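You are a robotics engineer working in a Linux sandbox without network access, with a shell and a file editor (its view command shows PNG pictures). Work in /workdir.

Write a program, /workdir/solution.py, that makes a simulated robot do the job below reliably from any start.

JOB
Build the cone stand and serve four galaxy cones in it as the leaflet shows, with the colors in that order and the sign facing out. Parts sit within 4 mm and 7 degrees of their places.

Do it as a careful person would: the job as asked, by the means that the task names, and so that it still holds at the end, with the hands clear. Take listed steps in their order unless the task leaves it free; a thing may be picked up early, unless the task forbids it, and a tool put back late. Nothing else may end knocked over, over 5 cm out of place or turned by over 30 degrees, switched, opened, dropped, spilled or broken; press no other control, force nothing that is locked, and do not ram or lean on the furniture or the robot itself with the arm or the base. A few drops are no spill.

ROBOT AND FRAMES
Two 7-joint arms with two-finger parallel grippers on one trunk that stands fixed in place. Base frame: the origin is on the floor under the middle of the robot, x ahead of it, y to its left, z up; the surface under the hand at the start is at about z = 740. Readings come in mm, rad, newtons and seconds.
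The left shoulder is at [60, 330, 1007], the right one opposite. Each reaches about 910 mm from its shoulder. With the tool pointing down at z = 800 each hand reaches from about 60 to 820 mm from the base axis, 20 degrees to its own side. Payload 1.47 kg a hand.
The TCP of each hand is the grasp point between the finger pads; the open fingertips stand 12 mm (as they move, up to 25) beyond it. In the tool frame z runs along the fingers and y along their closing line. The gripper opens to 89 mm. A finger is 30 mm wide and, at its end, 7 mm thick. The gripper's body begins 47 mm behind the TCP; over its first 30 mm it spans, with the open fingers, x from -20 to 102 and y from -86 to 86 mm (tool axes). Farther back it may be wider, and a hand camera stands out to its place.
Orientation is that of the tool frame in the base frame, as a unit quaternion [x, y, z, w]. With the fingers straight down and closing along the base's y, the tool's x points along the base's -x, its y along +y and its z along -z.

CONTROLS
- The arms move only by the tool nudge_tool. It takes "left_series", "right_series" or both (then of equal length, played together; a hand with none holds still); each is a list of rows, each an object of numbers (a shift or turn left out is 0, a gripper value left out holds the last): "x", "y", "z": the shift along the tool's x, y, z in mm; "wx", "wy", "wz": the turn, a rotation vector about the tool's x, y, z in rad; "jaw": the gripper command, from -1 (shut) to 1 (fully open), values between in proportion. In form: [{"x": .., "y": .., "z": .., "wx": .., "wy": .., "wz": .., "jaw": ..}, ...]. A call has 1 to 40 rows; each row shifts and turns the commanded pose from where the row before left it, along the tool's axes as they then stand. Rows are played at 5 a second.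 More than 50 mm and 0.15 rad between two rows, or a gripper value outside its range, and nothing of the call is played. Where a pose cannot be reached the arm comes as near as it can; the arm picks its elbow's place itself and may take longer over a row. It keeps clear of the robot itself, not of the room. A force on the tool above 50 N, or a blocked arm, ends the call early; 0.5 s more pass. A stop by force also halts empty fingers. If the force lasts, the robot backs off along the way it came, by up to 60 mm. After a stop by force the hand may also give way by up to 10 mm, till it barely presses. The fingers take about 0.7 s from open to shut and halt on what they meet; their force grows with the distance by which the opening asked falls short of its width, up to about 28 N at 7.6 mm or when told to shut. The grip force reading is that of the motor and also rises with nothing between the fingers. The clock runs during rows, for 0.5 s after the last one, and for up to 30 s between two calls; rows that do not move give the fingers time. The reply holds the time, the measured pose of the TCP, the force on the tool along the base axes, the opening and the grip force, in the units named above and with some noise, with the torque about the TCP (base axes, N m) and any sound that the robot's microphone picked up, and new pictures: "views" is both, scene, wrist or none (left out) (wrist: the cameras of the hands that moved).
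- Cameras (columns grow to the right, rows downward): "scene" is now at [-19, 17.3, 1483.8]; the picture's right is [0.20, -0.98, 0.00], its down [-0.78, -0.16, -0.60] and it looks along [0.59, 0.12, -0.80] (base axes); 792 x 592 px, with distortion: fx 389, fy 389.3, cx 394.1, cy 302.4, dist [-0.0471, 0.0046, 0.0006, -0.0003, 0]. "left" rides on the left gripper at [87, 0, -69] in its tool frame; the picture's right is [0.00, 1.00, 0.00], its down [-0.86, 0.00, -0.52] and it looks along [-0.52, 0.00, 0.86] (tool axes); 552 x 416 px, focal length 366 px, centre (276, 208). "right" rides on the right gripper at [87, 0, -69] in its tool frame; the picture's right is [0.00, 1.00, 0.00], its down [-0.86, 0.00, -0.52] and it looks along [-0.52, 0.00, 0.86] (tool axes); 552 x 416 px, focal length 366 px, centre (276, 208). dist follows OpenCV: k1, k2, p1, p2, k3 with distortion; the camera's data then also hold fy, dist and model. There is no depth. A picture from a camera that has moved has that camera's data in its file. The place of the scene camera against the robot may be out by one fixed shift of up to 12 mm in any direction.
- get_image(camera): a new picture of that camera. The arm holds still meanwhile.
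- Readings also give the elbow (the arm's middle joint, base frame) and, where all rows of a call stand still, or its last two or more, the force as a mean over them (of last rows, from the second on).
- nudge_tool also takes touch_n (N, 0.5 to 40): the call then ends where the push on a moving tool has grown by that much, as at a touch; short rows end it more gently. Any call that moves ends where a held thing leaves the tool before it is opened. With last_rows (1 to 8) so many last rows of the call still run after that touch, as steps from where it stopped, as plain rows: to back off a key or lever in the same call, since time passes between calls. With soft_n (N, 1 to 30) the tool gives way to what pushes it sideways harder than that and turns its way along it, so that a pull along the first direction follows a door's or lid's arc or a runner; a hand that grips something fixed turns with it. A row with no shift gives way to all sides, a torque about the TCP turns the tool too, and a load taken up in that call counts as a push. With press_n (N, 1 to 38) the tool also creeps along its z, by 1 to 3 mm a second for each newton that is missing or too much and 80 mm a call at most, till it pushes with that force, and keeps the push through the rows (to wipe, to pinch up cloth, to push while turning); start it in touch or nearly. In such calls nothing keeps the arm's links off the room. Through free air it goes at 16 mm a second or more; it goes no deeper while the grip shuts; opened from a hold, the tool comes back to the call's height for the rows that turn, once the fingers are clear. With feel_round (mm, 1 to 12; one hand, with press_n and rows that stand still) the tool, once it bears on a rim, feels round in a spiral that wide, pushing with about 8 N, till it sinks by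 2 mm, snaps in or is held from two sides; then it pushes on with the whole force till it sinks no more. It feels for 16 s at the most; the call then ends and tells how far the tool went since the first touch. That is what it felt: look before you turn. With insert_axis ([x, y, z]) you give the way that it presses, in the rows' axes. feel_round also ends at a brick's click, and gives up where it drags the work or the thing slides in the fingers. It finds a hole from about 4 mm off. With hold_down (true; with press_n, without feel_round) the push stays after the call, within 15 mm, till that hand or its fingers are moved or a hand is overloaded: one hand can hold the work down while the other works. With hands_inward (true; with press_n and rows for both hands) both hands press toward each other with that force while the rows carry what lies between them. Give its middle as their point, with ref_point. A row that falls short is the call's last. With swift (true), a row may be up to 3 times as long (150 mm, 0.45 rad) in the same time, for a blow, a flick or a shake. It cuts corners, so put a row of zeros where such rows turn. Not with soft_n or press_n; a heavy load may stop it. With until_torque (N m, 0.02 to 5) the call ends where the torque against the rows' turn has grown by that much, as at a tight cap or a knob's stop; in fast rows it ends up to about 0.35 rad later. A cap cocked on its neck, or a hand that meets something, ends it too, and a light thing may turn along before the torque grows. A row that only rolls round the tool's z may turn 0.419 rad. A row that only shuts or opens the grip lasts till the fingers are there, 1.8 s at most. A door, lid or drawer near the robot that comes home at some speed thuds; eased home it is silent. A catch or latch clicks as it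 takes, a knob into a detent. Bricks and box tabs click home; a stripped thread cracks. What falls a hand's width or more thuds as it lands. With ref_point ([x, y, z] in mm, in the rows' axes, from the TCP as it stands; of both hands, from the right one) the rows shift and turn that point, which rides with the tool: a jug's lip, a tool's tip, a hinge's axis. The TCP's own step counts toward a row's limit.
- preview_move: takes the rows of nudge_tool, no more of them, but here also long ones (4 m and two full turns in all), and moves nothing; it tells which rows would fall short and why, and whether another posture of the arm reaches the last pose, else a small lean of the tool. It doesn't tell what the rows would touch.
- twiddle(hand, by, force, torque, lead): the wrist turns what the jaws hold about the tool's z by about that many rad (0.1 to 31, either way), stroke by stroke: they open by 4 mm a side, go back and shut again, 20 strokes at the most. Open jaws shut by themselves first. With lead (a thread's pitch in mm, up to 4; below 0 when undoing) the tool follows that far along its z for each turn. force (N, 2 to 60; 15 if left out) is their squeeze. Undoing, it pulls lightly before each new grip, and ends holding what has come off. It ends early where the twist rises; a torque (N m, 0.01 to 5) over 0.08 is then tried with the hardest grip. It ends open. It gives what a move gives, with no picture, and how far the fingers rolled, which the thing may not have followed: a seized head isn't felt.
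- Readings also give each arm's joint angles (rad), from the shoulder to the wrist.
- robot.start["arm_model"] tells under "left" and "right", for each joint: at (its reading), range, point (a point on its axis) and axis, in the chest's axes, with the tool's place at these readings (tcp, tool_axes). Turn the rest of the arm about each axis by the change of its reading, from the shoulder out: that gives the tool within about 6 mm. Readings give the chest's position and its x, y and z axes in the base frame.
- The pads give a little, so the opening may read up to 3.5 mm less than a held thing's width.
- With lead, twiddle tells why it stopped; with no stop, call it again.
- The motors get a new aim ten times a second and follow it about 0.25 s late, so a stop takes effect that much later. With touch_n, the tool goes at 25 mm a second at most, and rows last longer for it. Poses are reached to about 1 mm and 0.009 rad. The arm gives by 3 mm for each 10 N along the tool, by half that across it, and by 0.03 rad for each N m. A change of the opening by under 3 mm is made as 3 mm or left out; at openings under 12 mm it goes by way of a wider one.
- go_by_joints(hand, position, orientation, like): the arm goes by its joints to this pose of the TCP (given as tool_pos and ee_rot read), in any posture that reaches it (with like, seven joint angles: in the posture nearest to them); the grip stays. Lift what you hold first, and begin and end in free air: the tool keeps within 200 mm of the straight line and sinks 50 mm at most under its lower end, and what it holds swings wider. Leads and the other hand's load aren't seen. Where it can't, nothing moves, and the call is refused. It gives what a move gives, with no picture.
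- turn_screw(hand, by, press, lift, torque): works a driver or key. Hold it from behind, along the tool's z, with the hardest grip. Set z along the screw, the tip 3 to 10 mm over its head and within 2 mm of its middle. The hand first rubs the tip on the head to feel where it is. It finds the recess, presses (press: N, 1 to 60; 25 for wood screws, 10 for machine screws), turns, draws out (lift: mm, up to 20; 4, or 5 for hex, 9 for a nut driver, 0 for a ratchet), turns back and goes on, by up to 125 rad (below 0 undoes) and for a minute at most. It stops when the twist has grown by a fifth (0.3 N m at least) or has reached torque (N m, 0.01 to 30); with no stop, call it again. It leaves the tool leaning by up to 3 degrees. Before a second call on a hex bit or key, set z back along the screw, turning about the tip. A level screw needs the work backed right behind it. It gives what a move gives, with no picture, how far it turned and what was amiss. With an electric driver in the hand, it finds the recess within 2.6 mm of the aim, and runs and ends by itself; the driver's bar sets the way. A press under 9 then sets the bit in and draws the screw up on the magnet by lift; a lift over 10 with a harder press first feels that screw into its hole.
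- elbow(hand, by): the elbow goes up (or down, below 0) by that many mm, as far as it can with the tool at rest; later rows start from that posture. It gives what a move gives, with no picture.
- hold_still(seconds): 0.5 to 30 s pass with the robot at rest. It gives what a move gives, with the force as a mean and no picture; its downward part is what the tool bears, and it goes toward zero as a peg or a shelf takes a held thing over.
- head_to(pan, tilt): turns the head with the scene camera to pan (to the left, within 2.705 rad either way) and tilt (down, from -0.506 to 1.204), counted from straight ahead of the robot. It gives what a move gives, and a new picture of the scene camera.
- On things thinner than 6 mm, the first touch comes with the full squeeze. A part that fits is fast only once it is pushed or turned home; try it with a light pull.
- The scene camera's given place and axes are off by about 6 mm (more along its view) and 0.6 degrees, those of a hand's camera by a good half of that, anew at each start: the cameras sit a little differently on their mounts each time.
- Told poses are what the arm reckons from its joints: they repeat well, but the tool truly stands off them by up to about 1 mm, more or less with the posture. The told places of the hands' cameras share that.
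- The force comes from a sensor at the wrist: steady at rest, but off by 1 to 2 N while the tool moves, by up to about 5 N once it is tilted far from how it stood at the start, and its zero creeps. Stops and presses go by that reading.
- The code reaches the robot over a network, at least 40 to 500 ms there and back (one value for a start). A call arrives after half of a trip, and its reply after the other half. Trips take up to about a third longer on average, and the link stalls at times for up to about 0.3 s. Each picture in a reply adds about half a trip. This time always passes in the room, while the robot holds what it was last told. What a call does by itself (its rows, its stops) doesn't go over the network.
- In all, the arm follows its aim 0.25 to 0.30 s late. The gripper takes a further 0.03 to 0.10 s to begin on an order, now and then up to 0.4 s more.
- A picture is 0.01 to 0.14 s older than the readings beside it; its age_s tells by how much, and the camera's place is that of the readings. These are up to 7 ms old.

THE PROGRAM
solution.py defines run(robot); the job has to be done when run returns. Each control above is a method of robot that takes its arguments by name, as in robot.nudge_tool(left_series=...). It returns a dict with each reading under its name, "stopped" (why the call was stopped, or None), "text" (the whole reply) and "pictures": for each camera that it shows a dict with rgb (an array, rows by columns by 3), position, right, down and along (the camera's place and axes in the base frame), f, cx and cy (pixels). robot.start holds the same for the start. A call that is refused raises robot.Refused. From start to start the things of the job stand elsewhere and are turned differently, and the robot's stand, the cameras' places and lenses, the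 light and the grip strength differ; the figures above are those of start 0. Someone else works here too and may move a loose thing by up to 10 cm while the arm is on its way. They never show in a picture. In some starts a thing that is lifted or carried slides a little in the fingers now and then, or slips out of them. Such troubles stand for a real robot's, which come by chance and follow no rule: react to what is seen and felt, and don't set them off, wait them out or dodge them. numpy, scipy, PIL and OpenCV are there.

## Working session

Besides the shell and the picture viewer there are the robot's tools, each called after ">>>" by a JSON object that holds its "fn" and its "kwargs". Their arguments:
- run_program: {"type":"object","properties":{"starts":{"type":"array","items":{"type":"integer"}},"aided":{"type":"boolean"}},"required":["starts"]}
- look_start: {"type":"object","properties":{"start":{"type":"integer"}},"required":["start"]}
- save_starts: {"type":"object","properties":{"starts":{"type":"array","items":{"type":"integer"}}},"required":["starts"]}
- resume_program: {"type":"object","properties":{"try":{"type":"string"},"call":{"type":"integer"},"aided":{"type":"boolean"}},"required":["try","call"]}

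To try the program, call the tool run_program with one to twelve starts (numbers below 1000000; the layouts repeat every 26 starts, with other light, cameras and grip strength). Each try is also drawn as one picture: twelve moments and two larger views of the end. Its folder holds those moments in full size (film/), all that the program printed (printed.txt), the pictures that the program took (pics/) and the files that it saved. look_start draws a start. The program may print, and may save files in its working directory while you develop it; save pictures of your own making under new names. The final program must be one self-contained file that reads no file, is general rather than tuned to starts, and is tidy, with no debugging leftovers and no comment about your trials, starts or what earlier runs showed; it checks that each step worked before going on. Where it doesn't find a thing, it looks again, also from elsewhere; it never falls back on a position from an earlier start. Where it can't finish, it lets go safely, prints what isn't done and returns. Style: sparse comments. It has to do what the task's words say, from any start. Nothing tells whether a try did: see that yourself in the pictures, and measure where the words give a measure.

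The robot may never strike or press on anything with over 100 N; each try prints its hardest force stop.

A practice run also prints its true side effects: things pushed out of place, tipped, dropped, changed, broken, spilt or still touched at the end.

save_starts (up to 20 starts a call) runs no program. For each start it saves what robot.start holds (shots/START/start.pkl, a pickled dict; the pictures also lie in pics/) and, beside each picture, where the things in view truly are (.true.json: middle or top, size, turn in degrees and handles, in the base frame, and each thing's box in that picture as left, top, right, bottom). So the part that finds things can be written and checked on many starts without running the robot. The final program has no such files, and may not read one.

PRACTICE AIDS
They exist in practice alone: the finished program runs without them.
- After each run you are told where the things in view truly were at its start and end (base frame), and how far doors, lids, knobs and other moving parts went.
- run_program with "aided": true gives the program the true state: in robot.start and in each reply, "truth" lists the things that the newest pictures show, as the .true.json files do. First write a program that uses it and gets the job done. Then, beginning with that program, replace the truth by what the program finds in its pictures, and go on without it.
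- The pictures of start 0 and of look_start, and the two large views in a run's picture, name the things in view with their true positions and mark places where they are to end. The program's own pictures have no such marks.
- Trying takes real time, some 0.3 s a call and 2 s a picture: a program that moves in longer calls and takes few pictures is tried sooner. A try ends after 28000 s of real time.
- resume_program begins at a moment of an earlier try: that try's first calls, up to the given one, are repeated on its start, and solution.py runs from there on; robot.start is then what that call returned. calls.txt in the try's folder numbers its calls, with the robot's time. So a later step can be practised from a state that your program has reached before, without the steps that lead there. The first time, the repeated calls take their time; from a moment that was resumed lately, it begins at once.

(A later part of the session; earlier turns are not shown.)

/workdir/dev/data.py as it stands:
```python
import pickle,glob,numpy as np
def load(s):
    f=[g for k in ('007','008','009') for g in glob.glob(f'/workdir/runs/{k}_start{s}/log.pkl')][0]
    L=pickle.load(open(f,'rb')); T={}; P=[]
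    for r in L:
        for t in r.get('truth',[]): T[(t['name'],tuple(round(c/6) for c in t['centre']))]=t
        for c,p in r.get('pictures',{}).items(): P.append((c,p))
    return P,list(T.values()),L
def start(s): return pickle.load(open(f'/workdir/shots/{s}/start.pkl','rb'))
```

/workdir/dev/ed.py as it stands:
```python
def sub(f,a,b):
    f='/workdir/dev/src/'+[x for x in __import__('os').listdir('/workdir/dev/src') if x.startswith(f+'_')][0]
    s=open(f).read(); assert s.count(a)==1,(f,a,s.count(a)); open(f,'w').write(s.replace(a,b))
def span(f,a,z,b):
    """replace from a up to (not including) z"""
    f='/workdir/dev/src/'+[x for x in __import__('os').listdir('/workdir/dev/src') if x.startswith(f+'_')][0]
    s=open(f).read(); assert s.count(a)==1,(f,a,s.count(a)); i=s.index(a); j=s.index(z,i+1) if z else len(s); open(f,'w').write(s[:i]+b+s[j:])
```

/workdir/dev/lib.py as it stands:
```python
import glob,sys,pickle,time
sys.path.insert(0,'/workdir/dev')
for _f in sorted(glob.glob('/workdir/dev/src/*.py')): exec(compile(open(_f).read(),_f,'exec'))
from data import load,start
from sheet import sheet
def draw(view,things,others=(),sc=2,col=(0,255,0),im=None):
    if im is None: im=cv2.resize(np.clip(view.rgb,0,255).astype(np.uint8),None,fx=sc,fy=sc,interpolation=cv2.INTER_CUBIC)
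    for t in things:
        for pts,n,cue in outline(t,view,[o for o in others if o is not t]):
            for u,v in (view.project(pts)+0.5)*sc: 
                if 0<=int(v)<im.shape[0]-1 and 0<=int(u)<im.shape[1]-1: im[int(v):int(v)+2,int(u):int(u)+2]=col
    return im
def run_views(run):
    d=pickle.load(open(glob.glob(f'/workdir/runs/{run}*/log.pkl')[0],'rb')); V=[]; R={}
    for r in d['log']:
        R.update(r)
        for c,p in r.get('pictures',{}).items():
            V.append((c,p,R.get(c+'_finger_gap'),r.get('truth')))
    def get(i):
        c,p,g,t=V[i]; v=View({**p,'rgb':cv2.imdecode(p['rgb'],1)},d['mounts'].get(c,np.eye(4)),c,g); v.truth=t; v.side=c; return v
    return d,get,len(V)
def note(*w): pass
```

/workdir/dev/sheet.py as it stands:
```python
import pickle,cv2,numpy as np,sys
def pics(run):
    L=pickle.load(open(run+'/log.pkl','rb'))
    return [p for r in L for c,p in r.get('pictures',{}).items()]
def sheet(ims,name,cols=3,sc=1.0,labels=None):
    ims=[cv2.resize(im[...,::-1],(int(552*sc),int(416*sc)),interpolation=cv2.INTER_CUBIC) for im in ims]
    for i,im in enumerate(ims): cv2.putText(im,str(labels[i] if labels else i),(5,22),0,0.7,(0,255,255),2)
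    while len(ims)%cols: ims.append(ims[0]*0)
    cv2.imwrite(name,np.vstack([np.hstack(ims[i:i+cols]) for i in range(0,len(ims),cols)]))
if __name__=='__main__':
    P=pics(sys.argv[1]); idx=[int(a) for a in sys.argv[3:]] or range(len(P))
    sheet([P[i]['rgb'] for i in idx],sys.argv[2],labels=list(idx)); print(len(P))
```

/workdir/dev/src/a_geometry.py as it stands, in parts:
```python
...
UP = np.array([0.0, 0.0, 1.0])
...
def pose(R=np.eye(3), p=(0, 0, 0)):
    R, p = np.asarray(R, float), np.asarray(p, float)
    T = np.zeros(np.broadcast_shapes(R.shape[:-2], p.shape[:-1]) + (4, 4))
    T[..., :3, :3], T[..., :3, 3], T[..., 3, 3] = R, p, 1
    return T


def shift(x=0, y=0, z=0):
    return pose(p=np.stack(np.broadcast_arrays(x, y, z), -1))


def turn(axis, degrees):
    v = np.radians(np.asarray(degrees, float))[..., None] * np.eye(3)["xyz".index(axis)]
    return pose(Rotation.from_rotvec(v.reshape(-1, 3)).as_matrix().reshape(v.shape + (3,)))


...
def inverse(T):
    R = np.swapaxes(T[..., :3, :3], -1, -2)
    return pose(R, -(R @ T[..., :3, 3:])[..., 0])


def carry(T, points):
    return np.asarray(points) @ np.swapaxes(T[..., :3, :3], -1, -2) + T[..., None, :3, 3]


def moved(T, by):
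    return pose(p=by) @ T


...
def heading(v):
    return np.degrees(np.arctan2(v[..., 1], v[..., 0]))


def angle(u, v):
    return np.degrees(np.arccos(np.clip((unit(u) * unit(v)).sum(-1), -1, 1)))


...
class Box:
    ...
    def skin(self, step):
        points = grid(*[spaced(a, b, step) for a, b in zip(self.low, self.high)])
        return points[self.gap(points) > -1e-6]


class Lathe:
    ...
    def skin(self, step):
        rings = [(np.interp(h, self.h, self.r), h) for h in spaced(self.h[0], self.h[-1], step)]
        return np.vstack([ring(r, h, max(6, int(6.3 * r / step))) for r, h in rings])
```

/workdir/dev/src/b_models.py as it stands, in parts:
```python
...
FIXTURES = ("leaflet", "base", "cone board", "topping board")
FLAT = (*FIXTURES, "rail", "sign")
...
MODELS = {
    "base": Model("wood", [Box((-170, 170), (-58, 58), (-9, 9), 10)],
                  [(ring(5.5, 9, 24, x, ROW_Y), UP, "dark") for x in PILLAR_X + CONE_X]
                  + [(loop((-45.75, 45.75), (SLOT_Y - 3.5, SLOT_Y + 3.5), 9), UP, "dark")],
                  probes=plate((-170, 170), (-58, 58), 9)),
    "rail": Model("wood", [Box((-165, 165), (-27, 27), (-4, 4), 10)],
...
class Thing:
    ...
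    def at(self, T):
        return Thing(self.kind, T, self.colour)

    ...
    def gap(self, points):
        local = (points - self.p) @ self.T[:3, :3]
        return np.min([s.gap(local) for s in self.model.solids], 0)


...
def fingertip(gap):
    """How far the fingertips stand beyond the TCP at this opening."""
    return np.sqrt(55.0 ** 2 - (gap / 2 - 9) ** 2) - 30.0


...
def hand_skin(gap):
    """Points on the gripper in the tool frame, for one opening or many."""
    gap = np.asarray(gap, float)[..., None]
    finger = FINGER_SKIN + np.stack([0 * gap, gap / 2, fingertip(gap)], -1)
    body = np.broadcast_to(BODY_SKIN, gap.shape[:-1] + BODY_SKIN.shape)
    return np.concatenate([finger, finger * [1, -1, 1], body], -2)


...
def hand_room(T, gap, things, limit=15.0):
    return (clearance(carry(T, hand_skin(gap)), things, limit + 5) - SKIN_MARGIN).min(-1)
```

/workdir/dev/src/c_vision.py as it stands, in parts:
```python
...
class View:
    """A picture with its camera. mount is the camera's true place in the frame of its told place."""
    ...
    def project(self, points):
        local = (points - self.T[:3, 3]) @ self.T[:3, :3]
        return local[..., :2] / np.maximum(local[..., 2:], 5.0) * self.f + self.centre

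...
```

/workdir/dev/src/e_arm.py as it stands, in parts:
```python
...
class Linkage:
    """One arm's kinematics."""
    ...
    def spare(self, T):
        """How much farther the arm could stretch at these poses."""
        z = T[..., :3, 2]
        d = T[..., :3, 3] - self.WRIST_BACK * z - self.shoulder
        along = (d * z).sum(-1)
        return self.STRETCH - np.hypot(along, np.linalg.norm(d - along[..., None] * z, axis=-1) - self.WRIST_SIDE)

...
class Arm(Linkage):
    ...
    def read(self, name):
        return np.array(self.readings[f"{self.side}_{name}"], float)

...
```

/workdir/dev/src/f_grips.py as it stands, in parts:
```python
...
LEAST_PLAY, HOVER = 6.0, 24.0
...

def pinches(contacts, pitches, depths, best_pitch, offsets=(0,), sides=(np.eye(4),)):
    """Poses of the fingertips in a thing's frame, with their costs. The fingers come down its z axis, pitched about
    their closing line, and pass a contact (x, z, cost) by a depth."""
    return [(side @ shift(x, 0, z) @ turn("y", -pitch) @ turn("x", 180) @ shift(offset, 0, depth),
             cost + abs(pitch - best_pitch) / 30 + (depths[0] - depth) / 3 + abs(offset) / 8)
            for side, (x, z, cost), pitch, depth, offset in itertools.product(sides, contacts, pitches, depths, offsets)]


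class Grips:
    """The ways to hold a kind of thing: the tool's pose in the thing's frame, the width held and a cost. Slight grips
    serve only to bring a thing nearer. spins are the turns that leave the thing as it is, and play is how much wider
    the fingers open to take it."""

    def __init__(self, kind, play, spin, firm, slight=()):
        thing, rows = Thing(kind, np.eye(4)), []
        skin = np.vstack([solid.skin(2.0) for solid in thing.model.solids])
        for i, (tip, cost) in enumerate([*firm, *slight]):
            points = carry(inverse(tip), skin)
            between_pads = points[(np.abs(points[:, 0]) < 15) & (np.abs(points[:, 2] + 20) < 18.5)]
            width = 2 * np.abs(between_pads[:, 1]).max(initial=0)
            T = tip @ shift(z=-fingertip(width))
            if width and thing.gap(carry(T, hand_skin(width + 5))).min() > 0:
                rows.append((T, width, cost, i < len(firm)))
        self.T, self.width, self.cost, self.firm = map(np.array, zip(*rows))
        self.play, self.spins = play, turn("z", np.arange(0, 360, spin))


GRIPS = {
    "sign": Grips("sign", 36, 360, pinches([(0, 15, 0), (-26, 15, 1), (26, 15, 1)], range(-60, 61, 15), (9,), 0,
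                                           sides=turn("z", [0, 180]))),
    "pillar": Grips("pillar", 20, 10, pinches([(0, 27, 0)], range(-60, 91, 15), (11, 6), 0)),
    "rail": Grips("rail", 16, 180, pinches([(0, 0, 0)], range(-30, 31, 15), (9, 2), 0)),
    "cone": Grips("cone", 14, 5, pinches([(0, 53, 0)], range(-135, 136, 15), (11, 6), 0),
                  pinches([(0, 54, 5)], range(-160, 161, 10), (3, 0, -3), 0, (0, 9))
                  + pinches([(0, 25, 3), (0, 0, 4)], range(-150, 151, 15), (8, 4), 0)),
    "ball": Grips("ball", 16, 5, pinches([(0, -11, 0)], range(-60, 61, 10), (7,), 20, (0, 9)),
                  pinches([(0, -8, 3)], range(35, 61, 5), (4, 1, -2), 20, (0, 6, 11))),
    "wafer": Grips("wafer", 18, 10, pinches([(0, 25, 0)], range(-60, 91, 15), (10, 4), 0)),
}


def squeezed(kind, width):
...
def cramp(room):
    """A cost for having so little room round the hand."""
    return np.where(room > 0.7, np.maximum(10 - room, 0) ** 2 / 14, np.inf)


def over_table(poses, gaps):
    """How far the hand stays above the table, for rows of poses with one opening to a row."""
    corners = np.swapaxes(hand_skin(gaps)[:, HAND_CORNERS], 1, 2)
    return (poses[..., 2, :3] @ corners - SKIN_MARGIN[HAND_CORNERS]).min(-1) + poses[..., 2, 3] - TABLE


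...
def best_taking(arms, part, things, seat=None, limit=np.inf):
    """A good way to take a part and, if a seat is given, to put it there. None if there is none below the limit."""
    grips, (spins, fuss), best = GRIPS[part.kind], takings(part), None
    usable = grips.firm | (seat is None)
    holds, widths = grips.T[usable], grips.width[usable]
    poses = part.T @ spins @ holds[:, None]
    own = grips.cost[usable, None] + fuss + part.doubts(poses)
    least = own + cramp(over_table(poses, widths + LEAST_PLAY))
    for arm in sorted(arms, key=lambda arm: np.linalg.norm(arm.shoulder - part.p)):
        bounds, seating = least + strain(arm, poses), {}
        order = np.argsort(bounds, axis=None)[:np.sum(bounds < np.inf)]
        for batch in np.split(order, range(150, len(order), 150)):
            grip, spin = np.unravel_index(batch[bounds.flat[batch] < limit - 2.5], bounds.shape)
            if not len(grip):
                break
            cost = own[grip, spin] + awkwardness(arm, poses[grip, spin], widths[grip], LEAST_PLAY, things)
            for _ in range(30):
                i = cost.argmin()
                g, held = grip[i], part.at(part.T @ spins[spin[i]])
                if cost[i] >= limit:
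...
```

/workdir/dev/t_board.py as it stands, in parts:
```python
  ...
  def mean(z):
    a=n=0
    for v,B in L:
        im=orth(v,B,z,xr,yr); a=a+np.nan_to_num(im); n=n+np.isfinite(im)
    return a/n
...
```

View /tmp/m1.png

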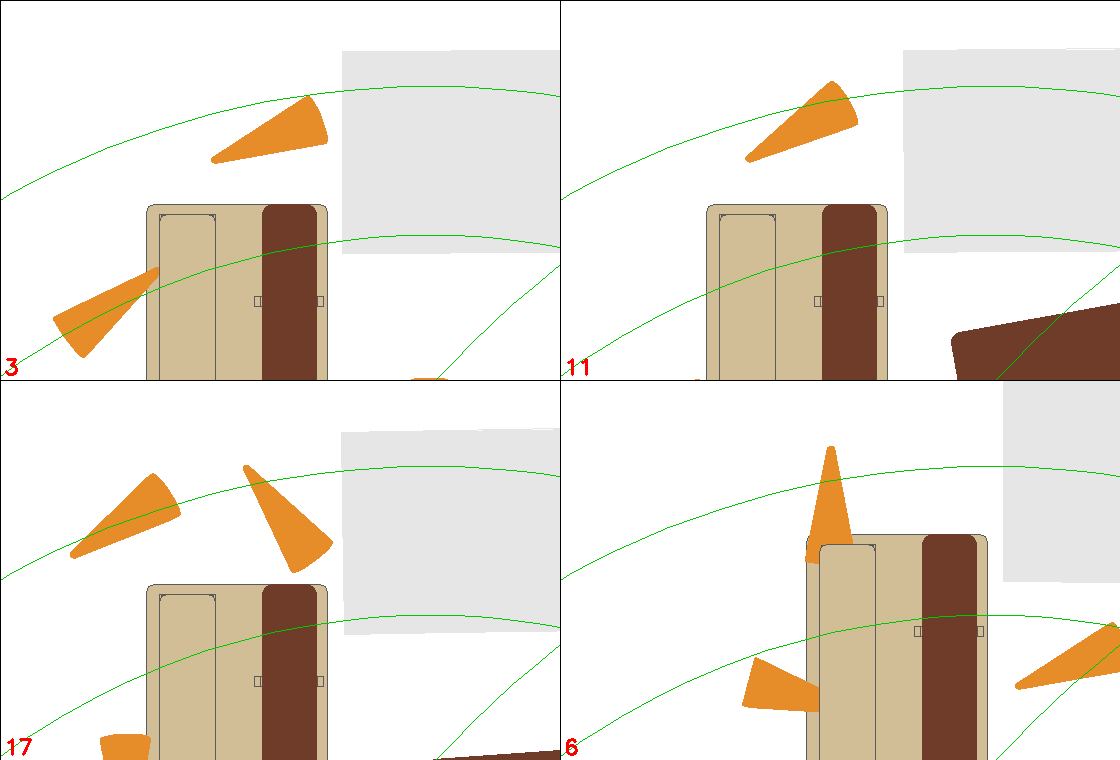

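```bash
cd /workdir/dev; export OMP_NUM_THREADS=1 OPENBLAS_NUM_THREADS=1; cat > t_x.py <<'E'
from lib import *
WW=pickle.load(open('true_worlds.pkl','rb'))
for i,(k,T,c) in enumerate(WW[6]):
    if k=='cone' and T[0,3]>850 and T[0,2]<0:
        WW[6][i]=(k,shift(*T[:3,3])@turn('z',180)@pose(T[:3,:3]),c); pickle.dump(WW,open('true_worlds.pkl','wb'))
cone=Thing('cone',np.eye(4)); skin=MODELS['cone'].solids[0].skin(1.5)
rows=[]
for z,pitch,depth,skew,off in itertools.product((54,40,25,10,-5,-20,-35),range(-160,161,10),(6,3,0,-3,-6),(0,-11,11),(0,9,-9)):
    tip=shift(0,0,z)@turn('x',skew)@turn('y',-pitch)@turn('x',180)@shift(off,0,depth)
    p=carry(inverse(tip),skin); b=p[(abs(p[:,0])<15)&(abs(p[:,2]+20)<20)]
    if len(b)<3: continue
    w=b[:,1].max()-b[:,1].min(); mid=(b[:,1].max()+b[:,1].min())/2
    T=tip@shift(0,mid,-fingertip(w))
    if cone.gap(carry(T,hand_skin(w+5))).min()>0:
        a,c=b[b[:,1].argmax()],b[b[:,1].argmin()]
        # how far short of the diameter
        loc=carry(tip,np.array([a,c])); short=(180-angle(loc[0]*[1,1,0],loc[1]*[1,1,0]))/2
        rows.append((T,w,(z,pitch,depth,skew,off,round(w),round(short),round(angle(a-c,[0,1,0])))))
print(len(rows))
H=np.array([r[0] for r in rows]); Wd=np.array([r[1] for r in rows]); spins=turn('z',np.arange(0,360,4))
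for s in (3,11,17,6):
    W=[Thing(*w) for w in WW[s]]; K=Linkage(start(s),'left')
    p=max([w for w in W if w.kind=='cone'],key=lambda w:np.linalg.norm(w.p-K.shoulder))
    oth=[w for w in W if w.kind in FIXTURES]
    P=p.T@spins@H[:,None]; sp=K.spare(P); tb=over_table(P,Wd+5)
    g,j=np.nonzero((sp>0)&(tb>0.5)&(P[...,2,2]<0.1)); print('layout',s,len(g))
    if not len(g): continue
    rm={o.kind:np.concatenate([np.minimum(*[hand_room(P[g[i:i+500],j[i:i+500]]@shift(z=-b),Wd[g[i:i+500]]+5,[o],10) for b in (0,25)]) for i in range(0,len(g),500)]) for o in oth if o.kind in('leaflet','cone board')}
    room=np.minimum(*rm.values()); ok=room>0.5; print('  free',ok.sum(),'best room',room.max().round(1))
    sc=np.array([rows[i][2][6]+rows[i][2][7]/2 for i in g])+np.maximum(3-room,0)*5+np.maximum(3-sp[g,j],0)
    seen=set()
    for i in np.argsort(sc):
        key=rows[g[i]][2][0],rows[g[i]][2][2]
        if key in seen: continue
        seen.add(key); T=P[g[i],j[i]]
        print('  ',rows[g[i]][2],'spare %.1f table %.1f'%(sp[g[i],j[i]],tb[g[i],j[i]]),{k:round(float(v[i]),1) for k,v in rm.items()},'tilt',round(angle(T[:3,2],-UP)),'roll',round(90-angle(T[:3,1],UP)))
        if len(seen)>6: break
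E
time python3 t_x.py
```

```text
9400
layout 3 4157
  free 70 best room 5.9
   (-35, -80, -6, -11, -9, 25, 9, 1) spare 10.6 table 3.0 {'leaflet': 3.0, 'cone board': 3.0} tilt 29 roll 29
   (-5, -80, 0, -11, 9, 30, 1, 7) spare 7.1 table 1.9 {'leaflet': 1.9, 'cone board': 1.9} tilt 29 roll 29
   (-20, -80, -3, 0, -9, 30, 1, 0) spare 3.1 table 1.1 {'leaflet': 1.1, 'cone board': 1.1} tilt 28 roll 27
   (-5, -80, -3, -11, 9, 29, 10, 1) spare 20.6 table 3.1 {'leaflet': 3.1, 'cone board': 3.1} tilt 33 roll 33
   (-20, -80, -6, -11, 0, 26, 16, 1) spare 22.4 table 3.9 {'leaflet': 3.9, 'cone board': 3.9} tilt 33 roll 33
   (10, -90, -3, -11, 0, 38, 11, 1) spare 5.6 table 4.9 {'leaflet': 3.8, 'cone board': 1.2} tilt 30 roll 29
   (10, -90, -6, -11, 0, 37, 20, 1) spare 7.4 table 7.9 {'leaflet': 3.8, 'cone board': 3.9} tilt 30 roll 29
layout 11 2110
  free 56 best room 6.1
   (-20, -80, -6, -11, -9, 31, 9, 1) spare 2.4 table 3.4 {'leaflet': 3.4, 'cone board': 3.4} tilt 33 roll 33
   (-5, -80, -3, -11, 9, 29, 10, 1) spare 3.7 table 3.1 {'leaflet': 3.1, 'cone board': 3.1} tilt 33 roll 33
   (-5, -80, -6, -11, 0, 33, 15, 1) spare 11.5 table 4.0 {'leaflet': 4.0, 'cone board': 4.0} tilt 37 roll 37
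   (-35, -80, -6, -11, -9, 25, 9, 1) spare 7.0 table 1.7 {'leaflet': 1.7, 'cone board': 1.7} tilt 33 roll 33
   (10, -80, -3, -11, 9, 36, 9, 2) spare 8.7 table 3.2 {'leaflet': 1.6, 'cone board': 3.2} tilt 37 roll 37
   (-20, -80, -3, -11, 0, 27, 4, 8) spare 4.5 table 1.1 {'leaflet': 1.1, 'cone board': 1.1} tilt 33 roll 33
   (-5, -80, 0, -11, 9, 30, 1, 7) spare 1.9 table 0.5 {'leaflet': 0.5, 'cone board': 0.5} tilt 33 roll 33
layout 17 463
  free 12 best room 2.2
   (-20, 110, -6, 0, 9, 17, 33, 0) spare 2.8 table 1.1 {'leaflet': 1.1, 'cone board': 1.1} tilt 47 roll -35
   (54, 80, -6, 0, 0, 49, 13, 0) spare 3.8 table 1.0 {'leaflet': 1.0, 'cone board': -5.6} tilt 51 roll -51
   (54, -90, -3, 11, -9, 49, 8, 5) spare 2.9 table 1.2 {'leaflet': 1.2, 'cone board': -6.1} tilt 49 roll 43
   (10, 120, -6, 0, 9, 30, 17, 0) spare 1.3 table 0.6 {'leaflet': 0.6, 'cone board': -4.7} tilt 56 roll -39
   (-35, -90, -6, -11, 9, 11, 49, 4) spare 3.8 table 1.6 {'leaflet': 1.6, 'cone board': 1.6} tilt 37 roll 37
   (54, 110, 0, -11, 9, 50, 0, 1) spare 1.2 table 1.0 {'leaflet': 1.0, 'cone board': -8.9} tilt 53 roll -36
   (40, -90, -3, -11, 9, 47, 8, 2) spare 3.6 table 0.9 {'leaflet': 0.9, 'cone board': -8.2} tilt 45 roll 45
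layout 6 7819
  free 0 best room -1.0
   (-20, 110, 3, 0, -9, 23, 0, 0) spare 7.8 table 0.9 {'leaflet': 0.9, 'cone board': -5.0} tilt 27 roll 0
   (-20, 110, 6, 0, 0, 27, 0, 0) spare 1.7 table 0.9 {'leaflet': 0.9, 'cone board': -6.1} tilt 27 roll -4
   (10, 120, -6, 0, 9, 30, 17, 0) spare 2.5 table 17.7 {'leaflet': 10.0, 'cone board': -3.2} tilt 37 roll -4
   (-5, 120, -6, 0, 9, 23, 21, 0) spare 14.3 table 17.4 {'leaflet': 10.0, 'cone board': -2.7} tilt 37 roll 0
   (-20, 120, -6, 0, 9, 17, 17, 0) spare 28.6 table 15.5 {'leaflet': 10.0, 'cone board': -4.0} tilt 37 roll 0
   (-20, -120, -3, 0, -9, 19, 11, 0) spare 0.8 table 5.4 {'leaflet': 5.4, 'cone board': -4.8} tilt 44 roll -24
   (10, 150, 6, 0, 9, 35, 2, 0) spare 24.4 table 5.9 {'leaflet': 5.9, 'cone board': -7.1} tilt 67 roll 0
real	0m30.147s
user	0m23.399s
sys	0m6.715s
```

```bash
cd /workdir/dev; export OMP_NUM_THREADS=1 OPENBLAS_NUM_THREADS=1; cat data.py; cat sheet.py; ls -d ../runs/*start6 ../runs/*start17 ../runs/*start3 ../runs/*start11 ../runs/*start25; python3 - <<'E'
import json,glob
for s in (6,17):
  for f in glob.glob(f'/workdir/shots/{s}/pics/*scene.true.json'):
    for t in json.load(open(f))['things']:
        if 'waffle' in t['name'] or 'rail' in t['name']: print(s,t['name'],t['centre'],t['yaw'],t['tilt'])
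E
```

```text
import pickle,glob,numpy as np
def load(s):
    f=[g for k in ('007','008','009') for g in glob.glob(f'/workdir/runs/{k}_start{s}/log.pkl')][0]
    L=pickle.load(open(f,'rb')); T={}; P=[]
    for r in L:
        for t in r.get('truth',[]): T[(t['name'],tuple(round(c/6) for c in t['centre']))]=t
        for c,p in r.get('pictures',{}).items(): P.append((c,p))
    return P,list(T.values()),L
def start(s): return pickle.load(open(f'/workdir/shots/{s}/start.pkl','rb'))
import pickle,cv2,numpy as np,sys
def pics(run):
    L=pickle.load(open(run+'/log.pkl','rb'))
    return [p for r in L for c,p in r.get('pictures',{}).items()]
def sheet(ims,name,cols=3,sc=1.0,labels=None):
    ims=[cv2.resize(im[...,::-1],(int(552*sc),int(416*sc)),interpolation=cv2.INTER_CUBIC) for im in ims]
    for i,im in enumerate(ims): cv2.putText(im,str(labels[i] if labels else i),(5,22),0,0.7,(0,255,255),2)
    while len(ims)%cols: ims.append(ims[0]*0)
    cv2.imwrite(name,np.vstack([np.hstack(ims[i:i+cols]) for i in range(0,len(ims),cols)]))
if __name__=='__main__':
    P=pics(sys.argv[1]); idx=[int(a) for a in sys.argv[3:]] or range(len(P))
    sheet([P[i]['rgb'] for i in idx],sys.argv[2],labels=list(idx)); print(len(P))
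../runs/006_start17
../runs/007_start3
../runs/008_start11
../runs/008_start6
../runs/009_start17
../runs/009_start25
../runs/010_start17
6 holed rail [701.0, 371.0, 764.0] 0.0 0
6 waffle cone [384.0, 441.0, 754.0] 23.0 78
6 waffle cone [734.0, 252.0, 754.0] 20.0 78
6 waffle cone [704.0, 516.0, 764.0] 164.0 90
6 waffle cone [897.0, 490.0, 757.0] 64.0 83
17 holed rail [651.0, 471.0, 764.0] 0.0 0
17 waffle cone [605.0, 634.0, 754.0] 91.0 78
17 waffle cone [345.0, 349.0, 754.0] 17.0 78
17 waffle cone [875.0, 642.0, 754.0] 36.0 79
17 waffle cone [889.0, 482.0, 754.0] -57.0 79
```

```bash
cd /workdir/dev; export OMP_NUM_THREADS=1 OPENBLAS_NUM_THREADS=1; cat > t_y.py <<'E'
from lib import *
WW=pickle.load(open('true_worlds.pkl','rb')); ims=[]
for s in (6,17):
    P,T,L=load(s); W=[Thing(*w) for w in WW[s]]
    far=max([w for w in W if w.kind=='cone'],key=lambda w:np.linalg.norm(w.p-[60,330,1000]))
    V=[View(p,np.eye(4)) for c,p in P if c=='left']
    V=sorted(V,key=lambda v:np.linalg.norm(v.project(far.p)-v.centre))[:3]
    for v in V:
        im=draw(v,[w for w in W if w.kind in('cone','cone board')],sc=3); u,w=(v.project(far.p)*3).astype(int)
        im=np.pad(im,((400,400),(400,400),(0,0))); ims.append(im[w+400-208:w+400+208,u+400-276:u+400+276])
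sheet(ims,'/tmp/a.png',3,0.9)
E
python3 t_y.py
```

```text
Traceback (most recent call last):
  File "/workdir/dev/t_y.py", line 11, in <module>
    sheet(ims,'/tmp/a.png',3,0.9)
    ~~~~~^^^^^^^^^^^^^^^^^^^^^^^^
  File "/workdir/dev/sheet.py", line 6, in sheet
    ims=[cv2.resize(im[...,::-1],(int(552*sc),int(416*sc)),interpolation=cv2.INTER_CUBIC) for im in ims]
         ~~~~~~~~~~^^^^^^^^^^^^^^^^^^^^^^^^^^^^^^^^^^^^^^^^^^^^^^^^^^^^^^^^^^^^^^^^^^^^^^
cv2.error: OpenCV(4.12.0) /io/opencv/modules/imgproc/src/resize.cpp:4208: error: (-215:Assertion failed) !ssize.empty() in function 'resize'
```

View /tmp/a.png

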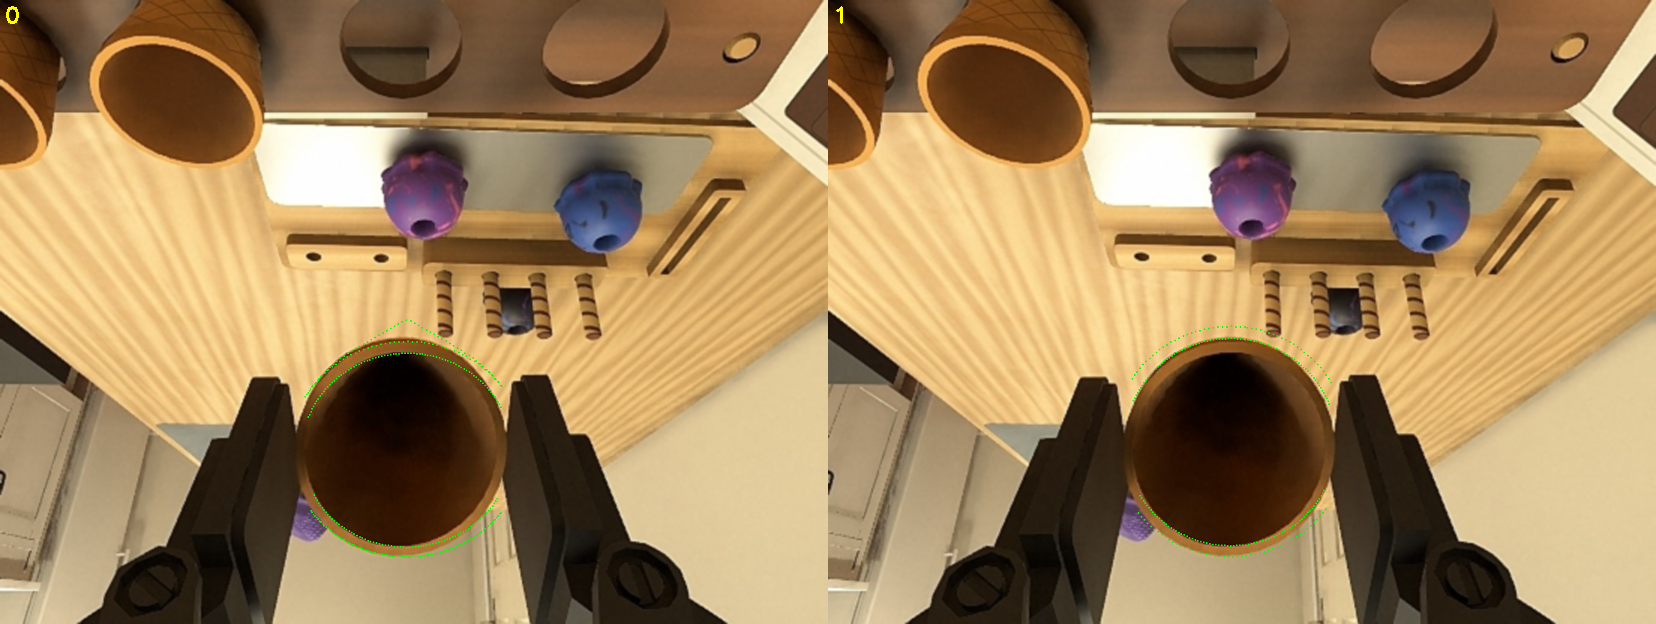

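```bash
cd /workdir/dev; export OMP_NUM_THREADS=1 OPENBLAS_NUM_THREADS=1; cat > t_y.py <<'E'
from lib import *
WW=pickle.load(open('true_worlds.pkl','rb')); ims=[]
for s in (6,17):
    P,T,L=load(s); W=[Thing(*w) for w in WW[s]]
    far=max([w for w in W if w.kind=='cone'],key=lambda w:np.linalg.norm(w.p-[60,330,1000]))
    V=[View(p,np.eye(4)) for c,p in P if c in('left','scene')]
    V=sorted(V,key=lambda v:np.linalg.norm(v.project(far.p)-v.centre))[:2]
    for v in V:
        im=draw(v,[w for w in W if w.kind in('cone','cone board')],sc=3); u,w=(np.clip(v.project(far.p),0,v.size)*3).astype(int)
        im=np.pad(im,((400,400),(400,400),(0,0))); ims.append(im[w+400-208:w+400+208,u+400-276:u+400+276])
sheet(ims,'/tmp/a.png',2,0.9)
E
python3 t_y.py
```

```text
(no output)
```

View /tmp/a.png

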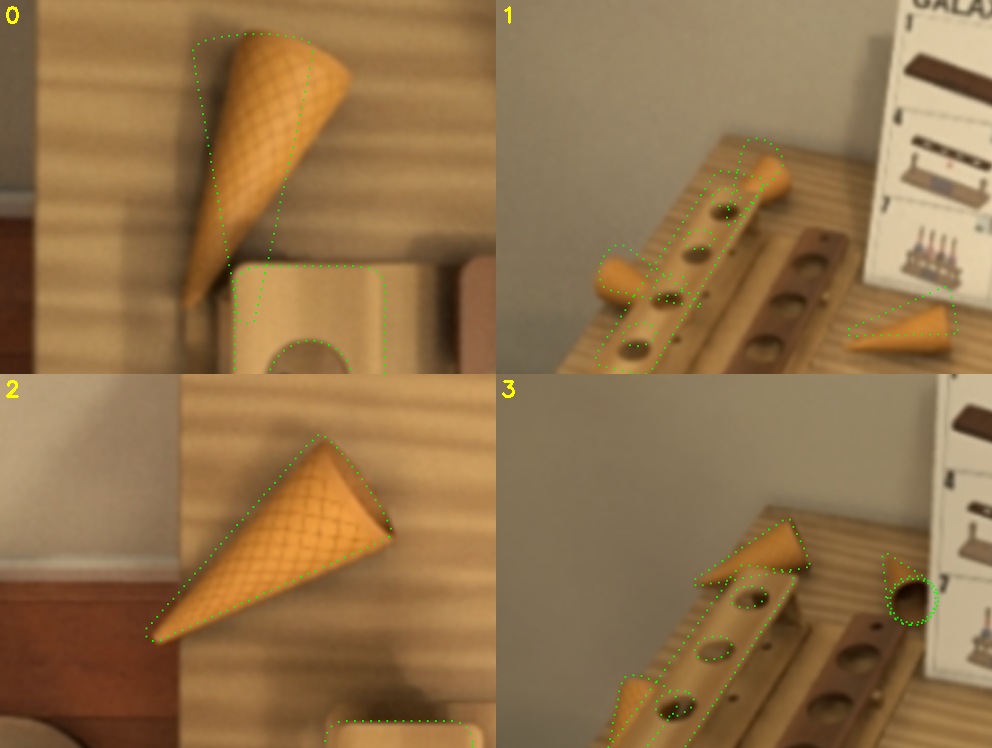

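```bash
cd /workdir/dev; export OMP_NUM_THREADS=1 OPENBLAS_NUM_THREADS=1; python3 - <<'E'
from lib import *
WW=pickle.load(open('true_worlds.pkl','rb'))
for i,(k,T,c) in enumerate(WW[6]):
    if k=='cone' and T[0,3]>850:
        WW[6][i]=(k,shift(*T[:3,3])@turn('z',-26)@turn('y',83),c)
    if k=='cone': print(WW[6][i][1][:3,3].round(),heading(WW[6][i][1][:3,2]).round())
pickle.dump(WW,open('true_worlds.pkl','wb'))
E
sed -i 's/for s in (3,11,17,6)/for s in map(int,sys.argv[1:])/' t_x.py; python3 t_x.py 6 9 18; python3 t_feas.py 6
```

```text
[734. 252. 754.] -69.0
[384. 441. 754.] -66.0
[704. 516. 764.] 75.0
[897. 490. 757.] -26.0
9400
layout 6 6230
  free 0 best room -2.6
   (-35, 150, -6, 11, 9, 12, 3, 5) spare 9.3 table 3.1 {'leaflet': 3.1, 'cone board': -3.3} tilt 68 roll 3
   (-35, 130, -3, 0, 9, 13, 3, 0) spare 6.4 table 7.8 {'leaflet': 7.8, 'cone board': -5.0} tilt 48 roll 8
   (-35, 140, 0, 0, 9, 15, 3, 0) spare 19.7 table 5.0 {'leaflet': 5.0, 'cone board': -5.1} tilt 57 roll 8
   (-20, 150, -6, 11, 9, 19, 4, 5) spare 14.8 table 6.9 {'leaflet': 6.9, 'cone board': -4.5} tilt 66 roll -5
   (-20, 150, -3, 0, 9, 20, 7, 0) spare 15.0 table 1.2 {'leaflet': 1.2, 'cone board': -4.9} tilt 68 roll 12
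   (-20, 150, 0, 0, 9, 21, 2, 0) spare 30.5 table 4.8 {'leaflet': 4.8, 'cone board': -6.2} tilt 67 roll 0
   (-20, 150, 3, 11, 9, 23, 7, 10) spare 1.0 table 3.4 {'leaflet': 3.4, 'cone board': -4.1} tilt 67 roll -1
layout 9 1936
  free 109 best room 8.1
   (40, -80, -3, 0, -9, 50, 1, 0) spare 4.0 table 3.0 {'leaflet': 3.0, 'cone board': 3.0} tilt 39 roll 39
   (54, -80, 0, 0, 0, 50, 1, 0) spare 2.0 table 3.0 {'leaflet': 3.0, 'cone board': 3.0} tilt 39 roll 39
   (40, -70, -6, 0, 0, 50, 3, 0) spare 2.2 table 3.3 {'leaflet': 3.3, 'cone board': 3.3} tilt 43 roll 43
   (54, -80, -3, 0, 0, 50, 8, 0) spare 4.1 table 5.4 {'leaflet': 5.4, 'cone board': 5.4} tilt 39 roll 39
   (25, -70, -6, 0, 0, 45, 2, 0) spare 6.4 table 1.7 {'leaflet': 1.7, 'cone board': 1.7} tilt 43 roll 43
   (40, 90, 0, -11, 9, 50, 1, 1) spare 3.8 table 1.3 {'leaflet': 1.3, 'cone board': 1.3} tilt 38 roll -32
   (54, -80, 3, -11, 0, 50, 0, 1) spare 3.7 table 0.5 {'leaflet': 0.5, 'cone board': 0.5} tilt 41 roll 41
layout 18 1554
  free 172 best room 10.0
   (54, -70, 0, 0, 9, 50, 1, 0) spare 4.3 table 3.7 {'leaflet': 3.7, 'cone board': 3.7} tilt 39 roll 39
   (40, -70, -3, -11, 0, 50, 0, 1) spare 2.2 table 3.5 {'leaflet': 3.5, 'cone board': 3.5} tilt 39 roll 37
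   (25, -70, -6, 0, 0, 45, 2, 0) spare 6.4 table 3.4 {'leaflet': 3.4, 'cone board': 3.4} tilt 39 roll 39
   (40, -80, 0, -11, -9, 50, 0, 1) spare 1.0 table 2.9 {'leaflet': 2.9, 'cone board': 2.9} tilt 37 roll 37
   (40, -70, -6, 0, 0, 50, 3, 0) spare 6.2 table 5.0 {'leaflet': 5.0, 'cone board': 5.0} tilt 39 roll 39
   (54, -80, 3, -11, 9, 50, 0, 1) spare 0.3 table 2.7 {'leaflet': 2.7, 'cone board': 2.7} tilt 37 roll 37
   (54, -70, -3, 0, 9, 50, 8, 0) spare 6.4 table 6.2 {'leaflet': 6.2, 'cone board': 6.2} tilt 39 roll 39
{'sign': (54, np.int64(54)), 'pillar': (22, np.int64(22)), 'rail': (10, np.int64(10)), 'cone': (302, np.int64(37)), 'ball': (80, np.int64(26)), 'wafer': (22, np.int64(22))}
6: sign R13 pillar R1 R1 rail L1 cone L4 L4 L6 XX[897 490] ball L8 R8 L8 L8 wafer R1 R1 R1 R1 32s
```

```bash
cd /workdir/dev; export OMP_NUM_THREADS=1 OPENBLAS_NUM_THREADS=1; python3 - <<'E'
s=open('t_x.py').read()
s=s.replace("for s in map(int,sys.argv[1:]):","for s,dx,dy in [map(int,a.split(',')) for a in sys.argv[1:]]:")
s=s.replace("oth=[w for w in W if w.kind in FIXTURES]","oth=[w.at(moved(w.T,[dx,dy,0])) if w.kind=='cone board' else w for w in W if w.kind in FIXTURES]")
s=s.replace("print('layout',s,len(g))","print('layout',s,dx,dy,len(g))").replace("len(seen)>6","len(seen)>3")
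open('t_x.py','w').write(s)
E
python3 t_x.py 6,-42,0 6,-30,-30 6,0,-42 6,-100,0 17,-42,0 17,-100,0 11,-42,0 3,-42,0
```

```text
9400
layout 6 -42 0 6230
  free 24 best room 4.4
   (10, -120, -3, 0, -9, 32, 18, 0) spare 0.0 table 11.7 {'leaflet': 10.0, 'cone board': 1.6} tilt 39 roll 12
   (10, -120, -6, 0, -9, 30, 17, 0) spare 2.1 table 14.3 {'leaflet': 10.0, 'cone board': 0.4} tilt 39 roll 12
   (-35, 150, -6, 11, 9, 12, 3, 5) spare 9.3 table 3.1 {'leaflet': 3.1, 'cone board': -2.1} tilt 68 roll 3
   (-35, 90, 0, 11, 9, 25, 3, 4) spare 0.7 table 0.8 {'leaflet': 0.8, 'cone board': -3.1} tilt 44 roll -44
layout 6 -30 -30 6230
  free 347 best room 10.0
   (-20, 140, 0, 0, 9, 21, 2, 0) spare 10.3 table 6.5 {'leaflet': 6.5, 'cone board': 3.2} tilt 57 roll 8
   (-35, 150, 0, 0, 9, 15, 3, 0) spare 39.9 table 3.0 {'leaflet': 3.0, 'cone board': 3.0} tilt 67 roll 0
   (-35, 130, -3, 0, 9, 13, 3, 0) spare 15.8 table 8.9 {'leaflet': 8.9, 'cone board': 7.9} tilt 47 roll 4
   (-35, 150, -6, 0, 9, 12, 4, 0) spare 38.3 table 3.8 {'leaflet': 3.8, 'cone board': 3.8} tilt 67 roll 4
layout 6 0 -42 6230
  free 886 best room 10.0
   (-20, 140, 0, 0, 9, 21, 2, 0) spare 24.7 table 9.2 {'leaflet': 9.2, 'cone board': 7.2} tilt 57 roll 0
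   (-35, 140, 0, 0, 9, 15, 3, 0) spare 34.5 table 7.3 {'leaflet': 7.3, 'cone board': 7.3} tilt 57 roll 0
   (-35, 130, -3, 0, 0, 13, 3, 0) spare 28.0 table 3.4 {'leaflet': 3.4, 'cone board': 3.4} tilt 47 roll 0
   (-35, 150, -6, 0, 9, 12, 4, 0) spare 38.3 table 3.8 {'leaflet': 3.8, 'cone board': 3.8} tilt 67 roll 4
layout 6 -100 0 6230
  free 3179 best room 10.0
   (-20, 140, 0, 0, 9, 21, 2, 0) spare 2.3 table 5.2 {'leaflet': 5.2, 'cone board': 5.2} tilt 58 roll 12
   (-35, 140, 0, 0, 9, 15, 3, 0) spare 11.7 table 3.9 {'leaflet': 3.9, 'cone board': 3.9} tilt 58 roll 12
   (-35, 130, -3, 0, 9, 13, 3, 0) spare 6.4 table 7.8 {'leaflet': 7.8, 'cone board': 6.8} tilt 48 roll 8
   (-5, 130, 0, 0, 9, 27, 5, 0) spare 17.4 table 8.7 {'leaflet': 8.7, 'cone board': 8.7} tilt 48 roll -8
layout 17 -42 0 463
  free 112 best room 6.4
   (25, -80, -6, -11, 0, 45, 9, 1) spare 1.4 table 2.6 {'leaflet': 2.6, 'cone board': 2.3} tilt 45 roll 45
   (54, -90, -6, 0, 0, 49, 15, 0) spare 2.7 table 3.1 {'leaflet': 3.1, 'cone board': 3.1} tilt 45 roll 43
   (40, -80, -6, -11, 9, 47, 13, 2) spare 1.1 table 4.3 {'leaflet': 4.3, 'cone board': 4.2} tilt 45 roll 45
   (54, 90, -3, 11, 0, 49, 8, 5) spare 0.0 table 2.2 {'leaflet': 2.2, 'cone board': 2.2} tilt 45 roll -45
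layout 17 -100 0 463
  free 458 best room 6.4
   (54, -110, -3, 11, -9, 50, 6, 5) spare 3.7 table 2.9 {'leaflet': 2.9, 'cone board': 2.9} tilt 53 roll 36
   (54, -110, 0, 11, -9, 50, 0, 1) spare 1.2 table 1.0 {'leaflet': 1.0, 'cone board': 1.0} tilt 53 roll 36
   (25, -80, -6, -11, 0, 45, 9, 1) spare 1.4 table 2.6 {'leaflet': 2.6, 'cone board': 2.6} tilt 45 roll 45
   (54, -90, -6, 0, 0, 49, 15, 0) spare 2.7 table 3.1 {'leaflet': 3.1, 'cone board': 3.1} tilt 45 roll 43
layout 11 -42 0 2110
  free 348 best room 8.1
   (54, -110, 0, -11, -9, 50, 0, 1) spare 1.8 table 2.9 {'leaflet': 2.9, 'cone board': 2.9} tilt 45 roll 37
   (54, -110, -3, -11, -9, 50, 6, 5) spare 4.0 table 5.1 {'leaflet': 5.1, 'cone board': 5.1} tilt 45 roll 37
   (-20, -80, -6, -11, -9, 31, 9, 1) spare 2.4 table 3.4 {'leaflet': 3.4, 'cone board': 3.4} tilt 33 roll 33
   (-5, -80, -3, -11, 9, 29, 10, 1) spare 3.7 table 3.1 {'leaflet': 3.1, 'cone board': 3.1} tilt 33 roll 33
layout 3 -42 0 4157
  free 286 best room 7.8
   (10, -90, 0, -11, 0, 39, 3, 3) spare 3.6 table 2.2 {'leaflet': 2.2, 'cone board': 2.2} tilt 30 roll 29
   (-5, -90, 0, -11, -9, 37, 1, 1) spare 4.8 table 1.5 {'leaflet': 1.5, 'cone board': 1.5} tilt 30 roll 29
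   (-35, -80, -6, -11, -9, 25, 9, 1) spare 10.6 table 3.0 {'leaflet': 3.0, 'cone board': 3.0} tilt 29 roll 29
   (-20, -80, -3, 0, -9, 30, 1, 0) spare 3.1 table 1.1 {'leaflet': 1.1, 'cone board': 1.1} tilt 28 roll 27
```

```bash
cd /workdir/dev; export OMP_NUM_THREADS=1 OPENBLAS_NUM_THREADS=1; free -g | head -2; cp -r src src_bak5; cat > e1.py <<'E'
from ed import *
span('f','def pinches(','class Grips','''def pinches(contacts, pitches, depths, best_pitch, offsets=(0,), sides=(np.eye(4),), skews=(0,)):
    """Poses of the fingertips in a thing's frame, with their costs. The fingers come down its z axis, pitched about
    their closing line, and pass a contact (x, z, cost) by a depth."""
    slants = [(turn("x", skew) @ turn("y", -pitch) @ turn("x", 180), abs(pitch - best_pitch) / 30 + abs(skew) / 11)
              for skew in skews for pitch in pitches]
    return [(side @ shift(x, 0, z) @ slant @ shift(offset, 0, depth),
             cost + extra + (depths[0] - depth) / 3 + abs(offset) / 8) for side, (x, z, cost), (slant, extra), depth, offset
            in itertools.product(sides, contacts, slants, depths, offsets)]


''')
span('f','        thing, rows = Thing(kind','        self.T, self.width','''        thing, rows = Thing(kind, np.eye(4)), []
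        skin = np.vstack([solid.skin(1.5) for solid in thing.model.solids])
        for i, (tip, cost) in enumerate([*firm, *slight]):
            x, y, z = carry(inverse(tip), skin).T
            held = np.flatnonzero((np.abs(x) < 15) & (np.abs(z + 20) < 18.5))
            if len(held) < 3:
                continue
            ends = held[[y[held].argmin(), y[held].argmax()]]
            width = np.ptp(y[ends])
            T = tip @ shift(0, y[ends].mean(), -fingertip(width))
            if i >= len(firm) and kind not in FLAT:
                # Pads that end short of the thickest place may squeeze the thing out.
                cost += (180 - angle(*skin[ends, :2])) / 4
            if cost < 32 and thing.gap(carry(T, hand_skin(width + 5))).min() > 0:
                rows.append((T, width, cost, i < len(firm)))
''')
sub('f','''                  pinches([(0, 54, 5)], range(-160, 161, 10), (3, 0, -3), 0, (0, 9))
                  + pinches([(0, 25, 3), (0, 0, 4)], range(-150, 151, 15), (8, 4), 0)),''',
'''                  pinches([(0, z, 4) for z in range(54, -22, -15)], [*range(-150, -59, 10), *range(60, 151, 10)],
                          (5, 2, -1, -4), 0, (0, -9, 9), skews=(0, -11, 11))),''')
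sub('f','''    "wafer": Grips("wafer", 18, 10, pinches([(0, 25, 0)], range(-60, 91, 15), (10, 4), 0)),
''','''    "wafer": Grips("wafer", 18, 10, pinches([(0, 25, 0)], range(-60, 91, 15), (10, 4), 0)),
    "cone board": Grips("cone board", 20, 360, pinches([(0, 65, 0), (-74, 65, 1), (74, 65, 1)], (-20, 0, 20), (11,), 0,
                                                       sides=turn("z", [0, 180]))),
''')
sub('f','''    least = own + cramp(over_table(poses, widths + LEAST_PLAY))
''','''    least = own + cramp(np.vstack([over_table(poses[i:i + 300], widths[i:i + 300] + LEAST_PLAY)
                                   for i in range(0, len(poses), 300)]))
''')
sub('f','''[:np.sum(bounds < np.inf)]
        for batch''','''[:min(np.sum(bounds < np.inf), 12000)]
        for batch''')
E
python3 e1.py; python3 - <<'E'
import time; t=time.time()
from lib import *
print(time.time()-t,{k:(len(g.T),int(g.firm.sum())) for k,g in GRIPS.items()})
for k,g in GRIPS.items(): print(k,np.unique(g.width[g.firm].round(1)),np.abs(g.T[g.firm][:,1,3]).max().round(2))
WW=pickle.load(open('true_worlds.pkl','rb'))
for s in (3,11,17,6,1,9,18,22,4):
  for dx in (0,-110):
    t=time.time(); W=[Thing(*w) for w in WW[s]]; K=Linkage(start(s),'left')
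    p=max([w for w in W if w.kind=='cone'],key=lambda w:np.linalg.norm(w.p-K.shoulder))
    oth=[w.at(moved(w.T,[dx,0,0])) if w.kind=='cone board' else w for w in W if w.kind in FIXTURES or w.kind=='ball']
    b=best_taking([K],p,oth)
    if b:
        T=p.T@b.spin@b.hold; tip=b.hold@[0,0,fingertip(b.width),1]; g=GRIPS['cone']; i=np.abs(g.T-b.hold).sum((1,2)).argmin()
        print(s,dx,'cost %.1f own %.1f w %.1f'%(b.cost,g.cost[i],b.width),'tip',tip[:3].round(),'pitch %.0f skew %.0f'%(angle(b.hold[:3,2],-UP),90-angle(b.hold[:3,1],UP)),'spare %.1f room %.1f'%(K.spare(T),hand_room(T,b.width+6,oth)),'tilt %.0f'%angle(T[:3,2],-UP),'%.1fs'%(time.time()-t))
    else: print(s,dx,None,'%.1fs'%(time.time()-t))
E
```

```text
               total        used        free      shared  buff/cache   available
Mem:               3           0           3           0           0           3
3.6756174564361572 {'sign': (54, 54), 'pillar': (22, 22), 'rail': (10, 10), 'cone': (4323, 37), 'ball': (80, 26), 'wafer': (22, 22), 'cone board': (18, 18)}
sign [6.] 0.0
pillar [21.9] 0.0
rail [54.] 0.0
cone [50.2] 0.0
ball [53.3] 0.0
wafer [11.] 0.0
cone board [56.] 50.0
3 0 cost 21.4 own 15.4 w 30.6 tip [  2.  -3. -11.] pitch 80 skew 11 spare 13.0 room 2.1 tilt 31 1.0s
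3 -110 cost 21.4 own 13.6 w 49.3 tip [ 1.  1. 49.] pitch 110 skew -11 spare 7.1 room 0.9 tilt 43 0.5s
11 0 cost 21.8 own 14.5 w 35.1 tip [ 3. -3.  1.] pitch 80 skew 11 spare 5.4 room 1.6 tilt 36 0.3s
11 -110 cost 15.2 own 11.0 w 49.8 tip [ 1. -1. 63.] pitch 110 skew -11 spare 2.6 room 5.3 tilt 46 0.2s
17 0 None 0.2s
17 -110 cost 22.3 own 14.2 w 49.6 tip [-4.  1. 62.] pitch 110 skew 11 spare 2.1 room 1.4 tilt 53 0.3s
6 0 None 1.0s
6 -110 cost 13.2 own 11.5 w 20.9 tip [ -4.  -0. -13.] pitch 130 skew -0 spare 12.3 room 8.4 tilt 47 0.2s
1 0 cost 19.5 own 13.6 w 49.7 tip [-5.  1. 61.] pitch 119 skew 11 spare 4.8 room 3.0 tilt 50 0.2s
1 -110 cost 14.1 own 11.3 w 49.8 tip [-3. -1. 63.] pitch 119 skew -11 spare 5.0 room 7.2 tilt 51 0.3s
9 0 cost 16.9 own 8.1 w 50.2 tip [-2. -0. 54.] pitch 80 skew 0 spare 0.6 room 1.2 tilt 39 0.2s
9 -110 cost 15.8 own 10.7 w 49.8 tip [ 0.  1. 63.] pitch 100 skew 11 spare 4.8 room 3.6 tilt 43 0.3s
18 0 cost 16.2 own 8.9 w 50.2 tip [ 1. -0. 45.] pitch 70 skew 0 spare 2.9 room 2.0 tilt 39 0.3s
18 -110 cost 15.6 own 8.1 w 50.2 tip [-2. -0. 54.] pitch 80 skew 0 spare 6.5 room 1.2 tilt 39 0.3s
22 0 cost 15.8 own 9.2 w 50.2 tip [ 4. -0. 63.] pitch 80 skew 0 spare 4.9 room 1.9 tilt 39 0.2s
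22 -110 cost 13.9 own 10.7 w 49.8 tip [ 0. -1. 63.] pitch 100 skew -11 spare 4.5 room 6.0 tilt 39 0.3s
4 0 cost 12.8 own 10.7 w 49.8 tip [-2.  2. 64.] pitch 129 skew 11 spare 4.2 room 9.5 tilt 54 0.2s
4 -110 cost 10.4 own 8.8 w 50.2 tip [ 4. -0. 57.] pitch 130 skew -0 spare 9.2 room 10.6 tilt 52 0.3s
```

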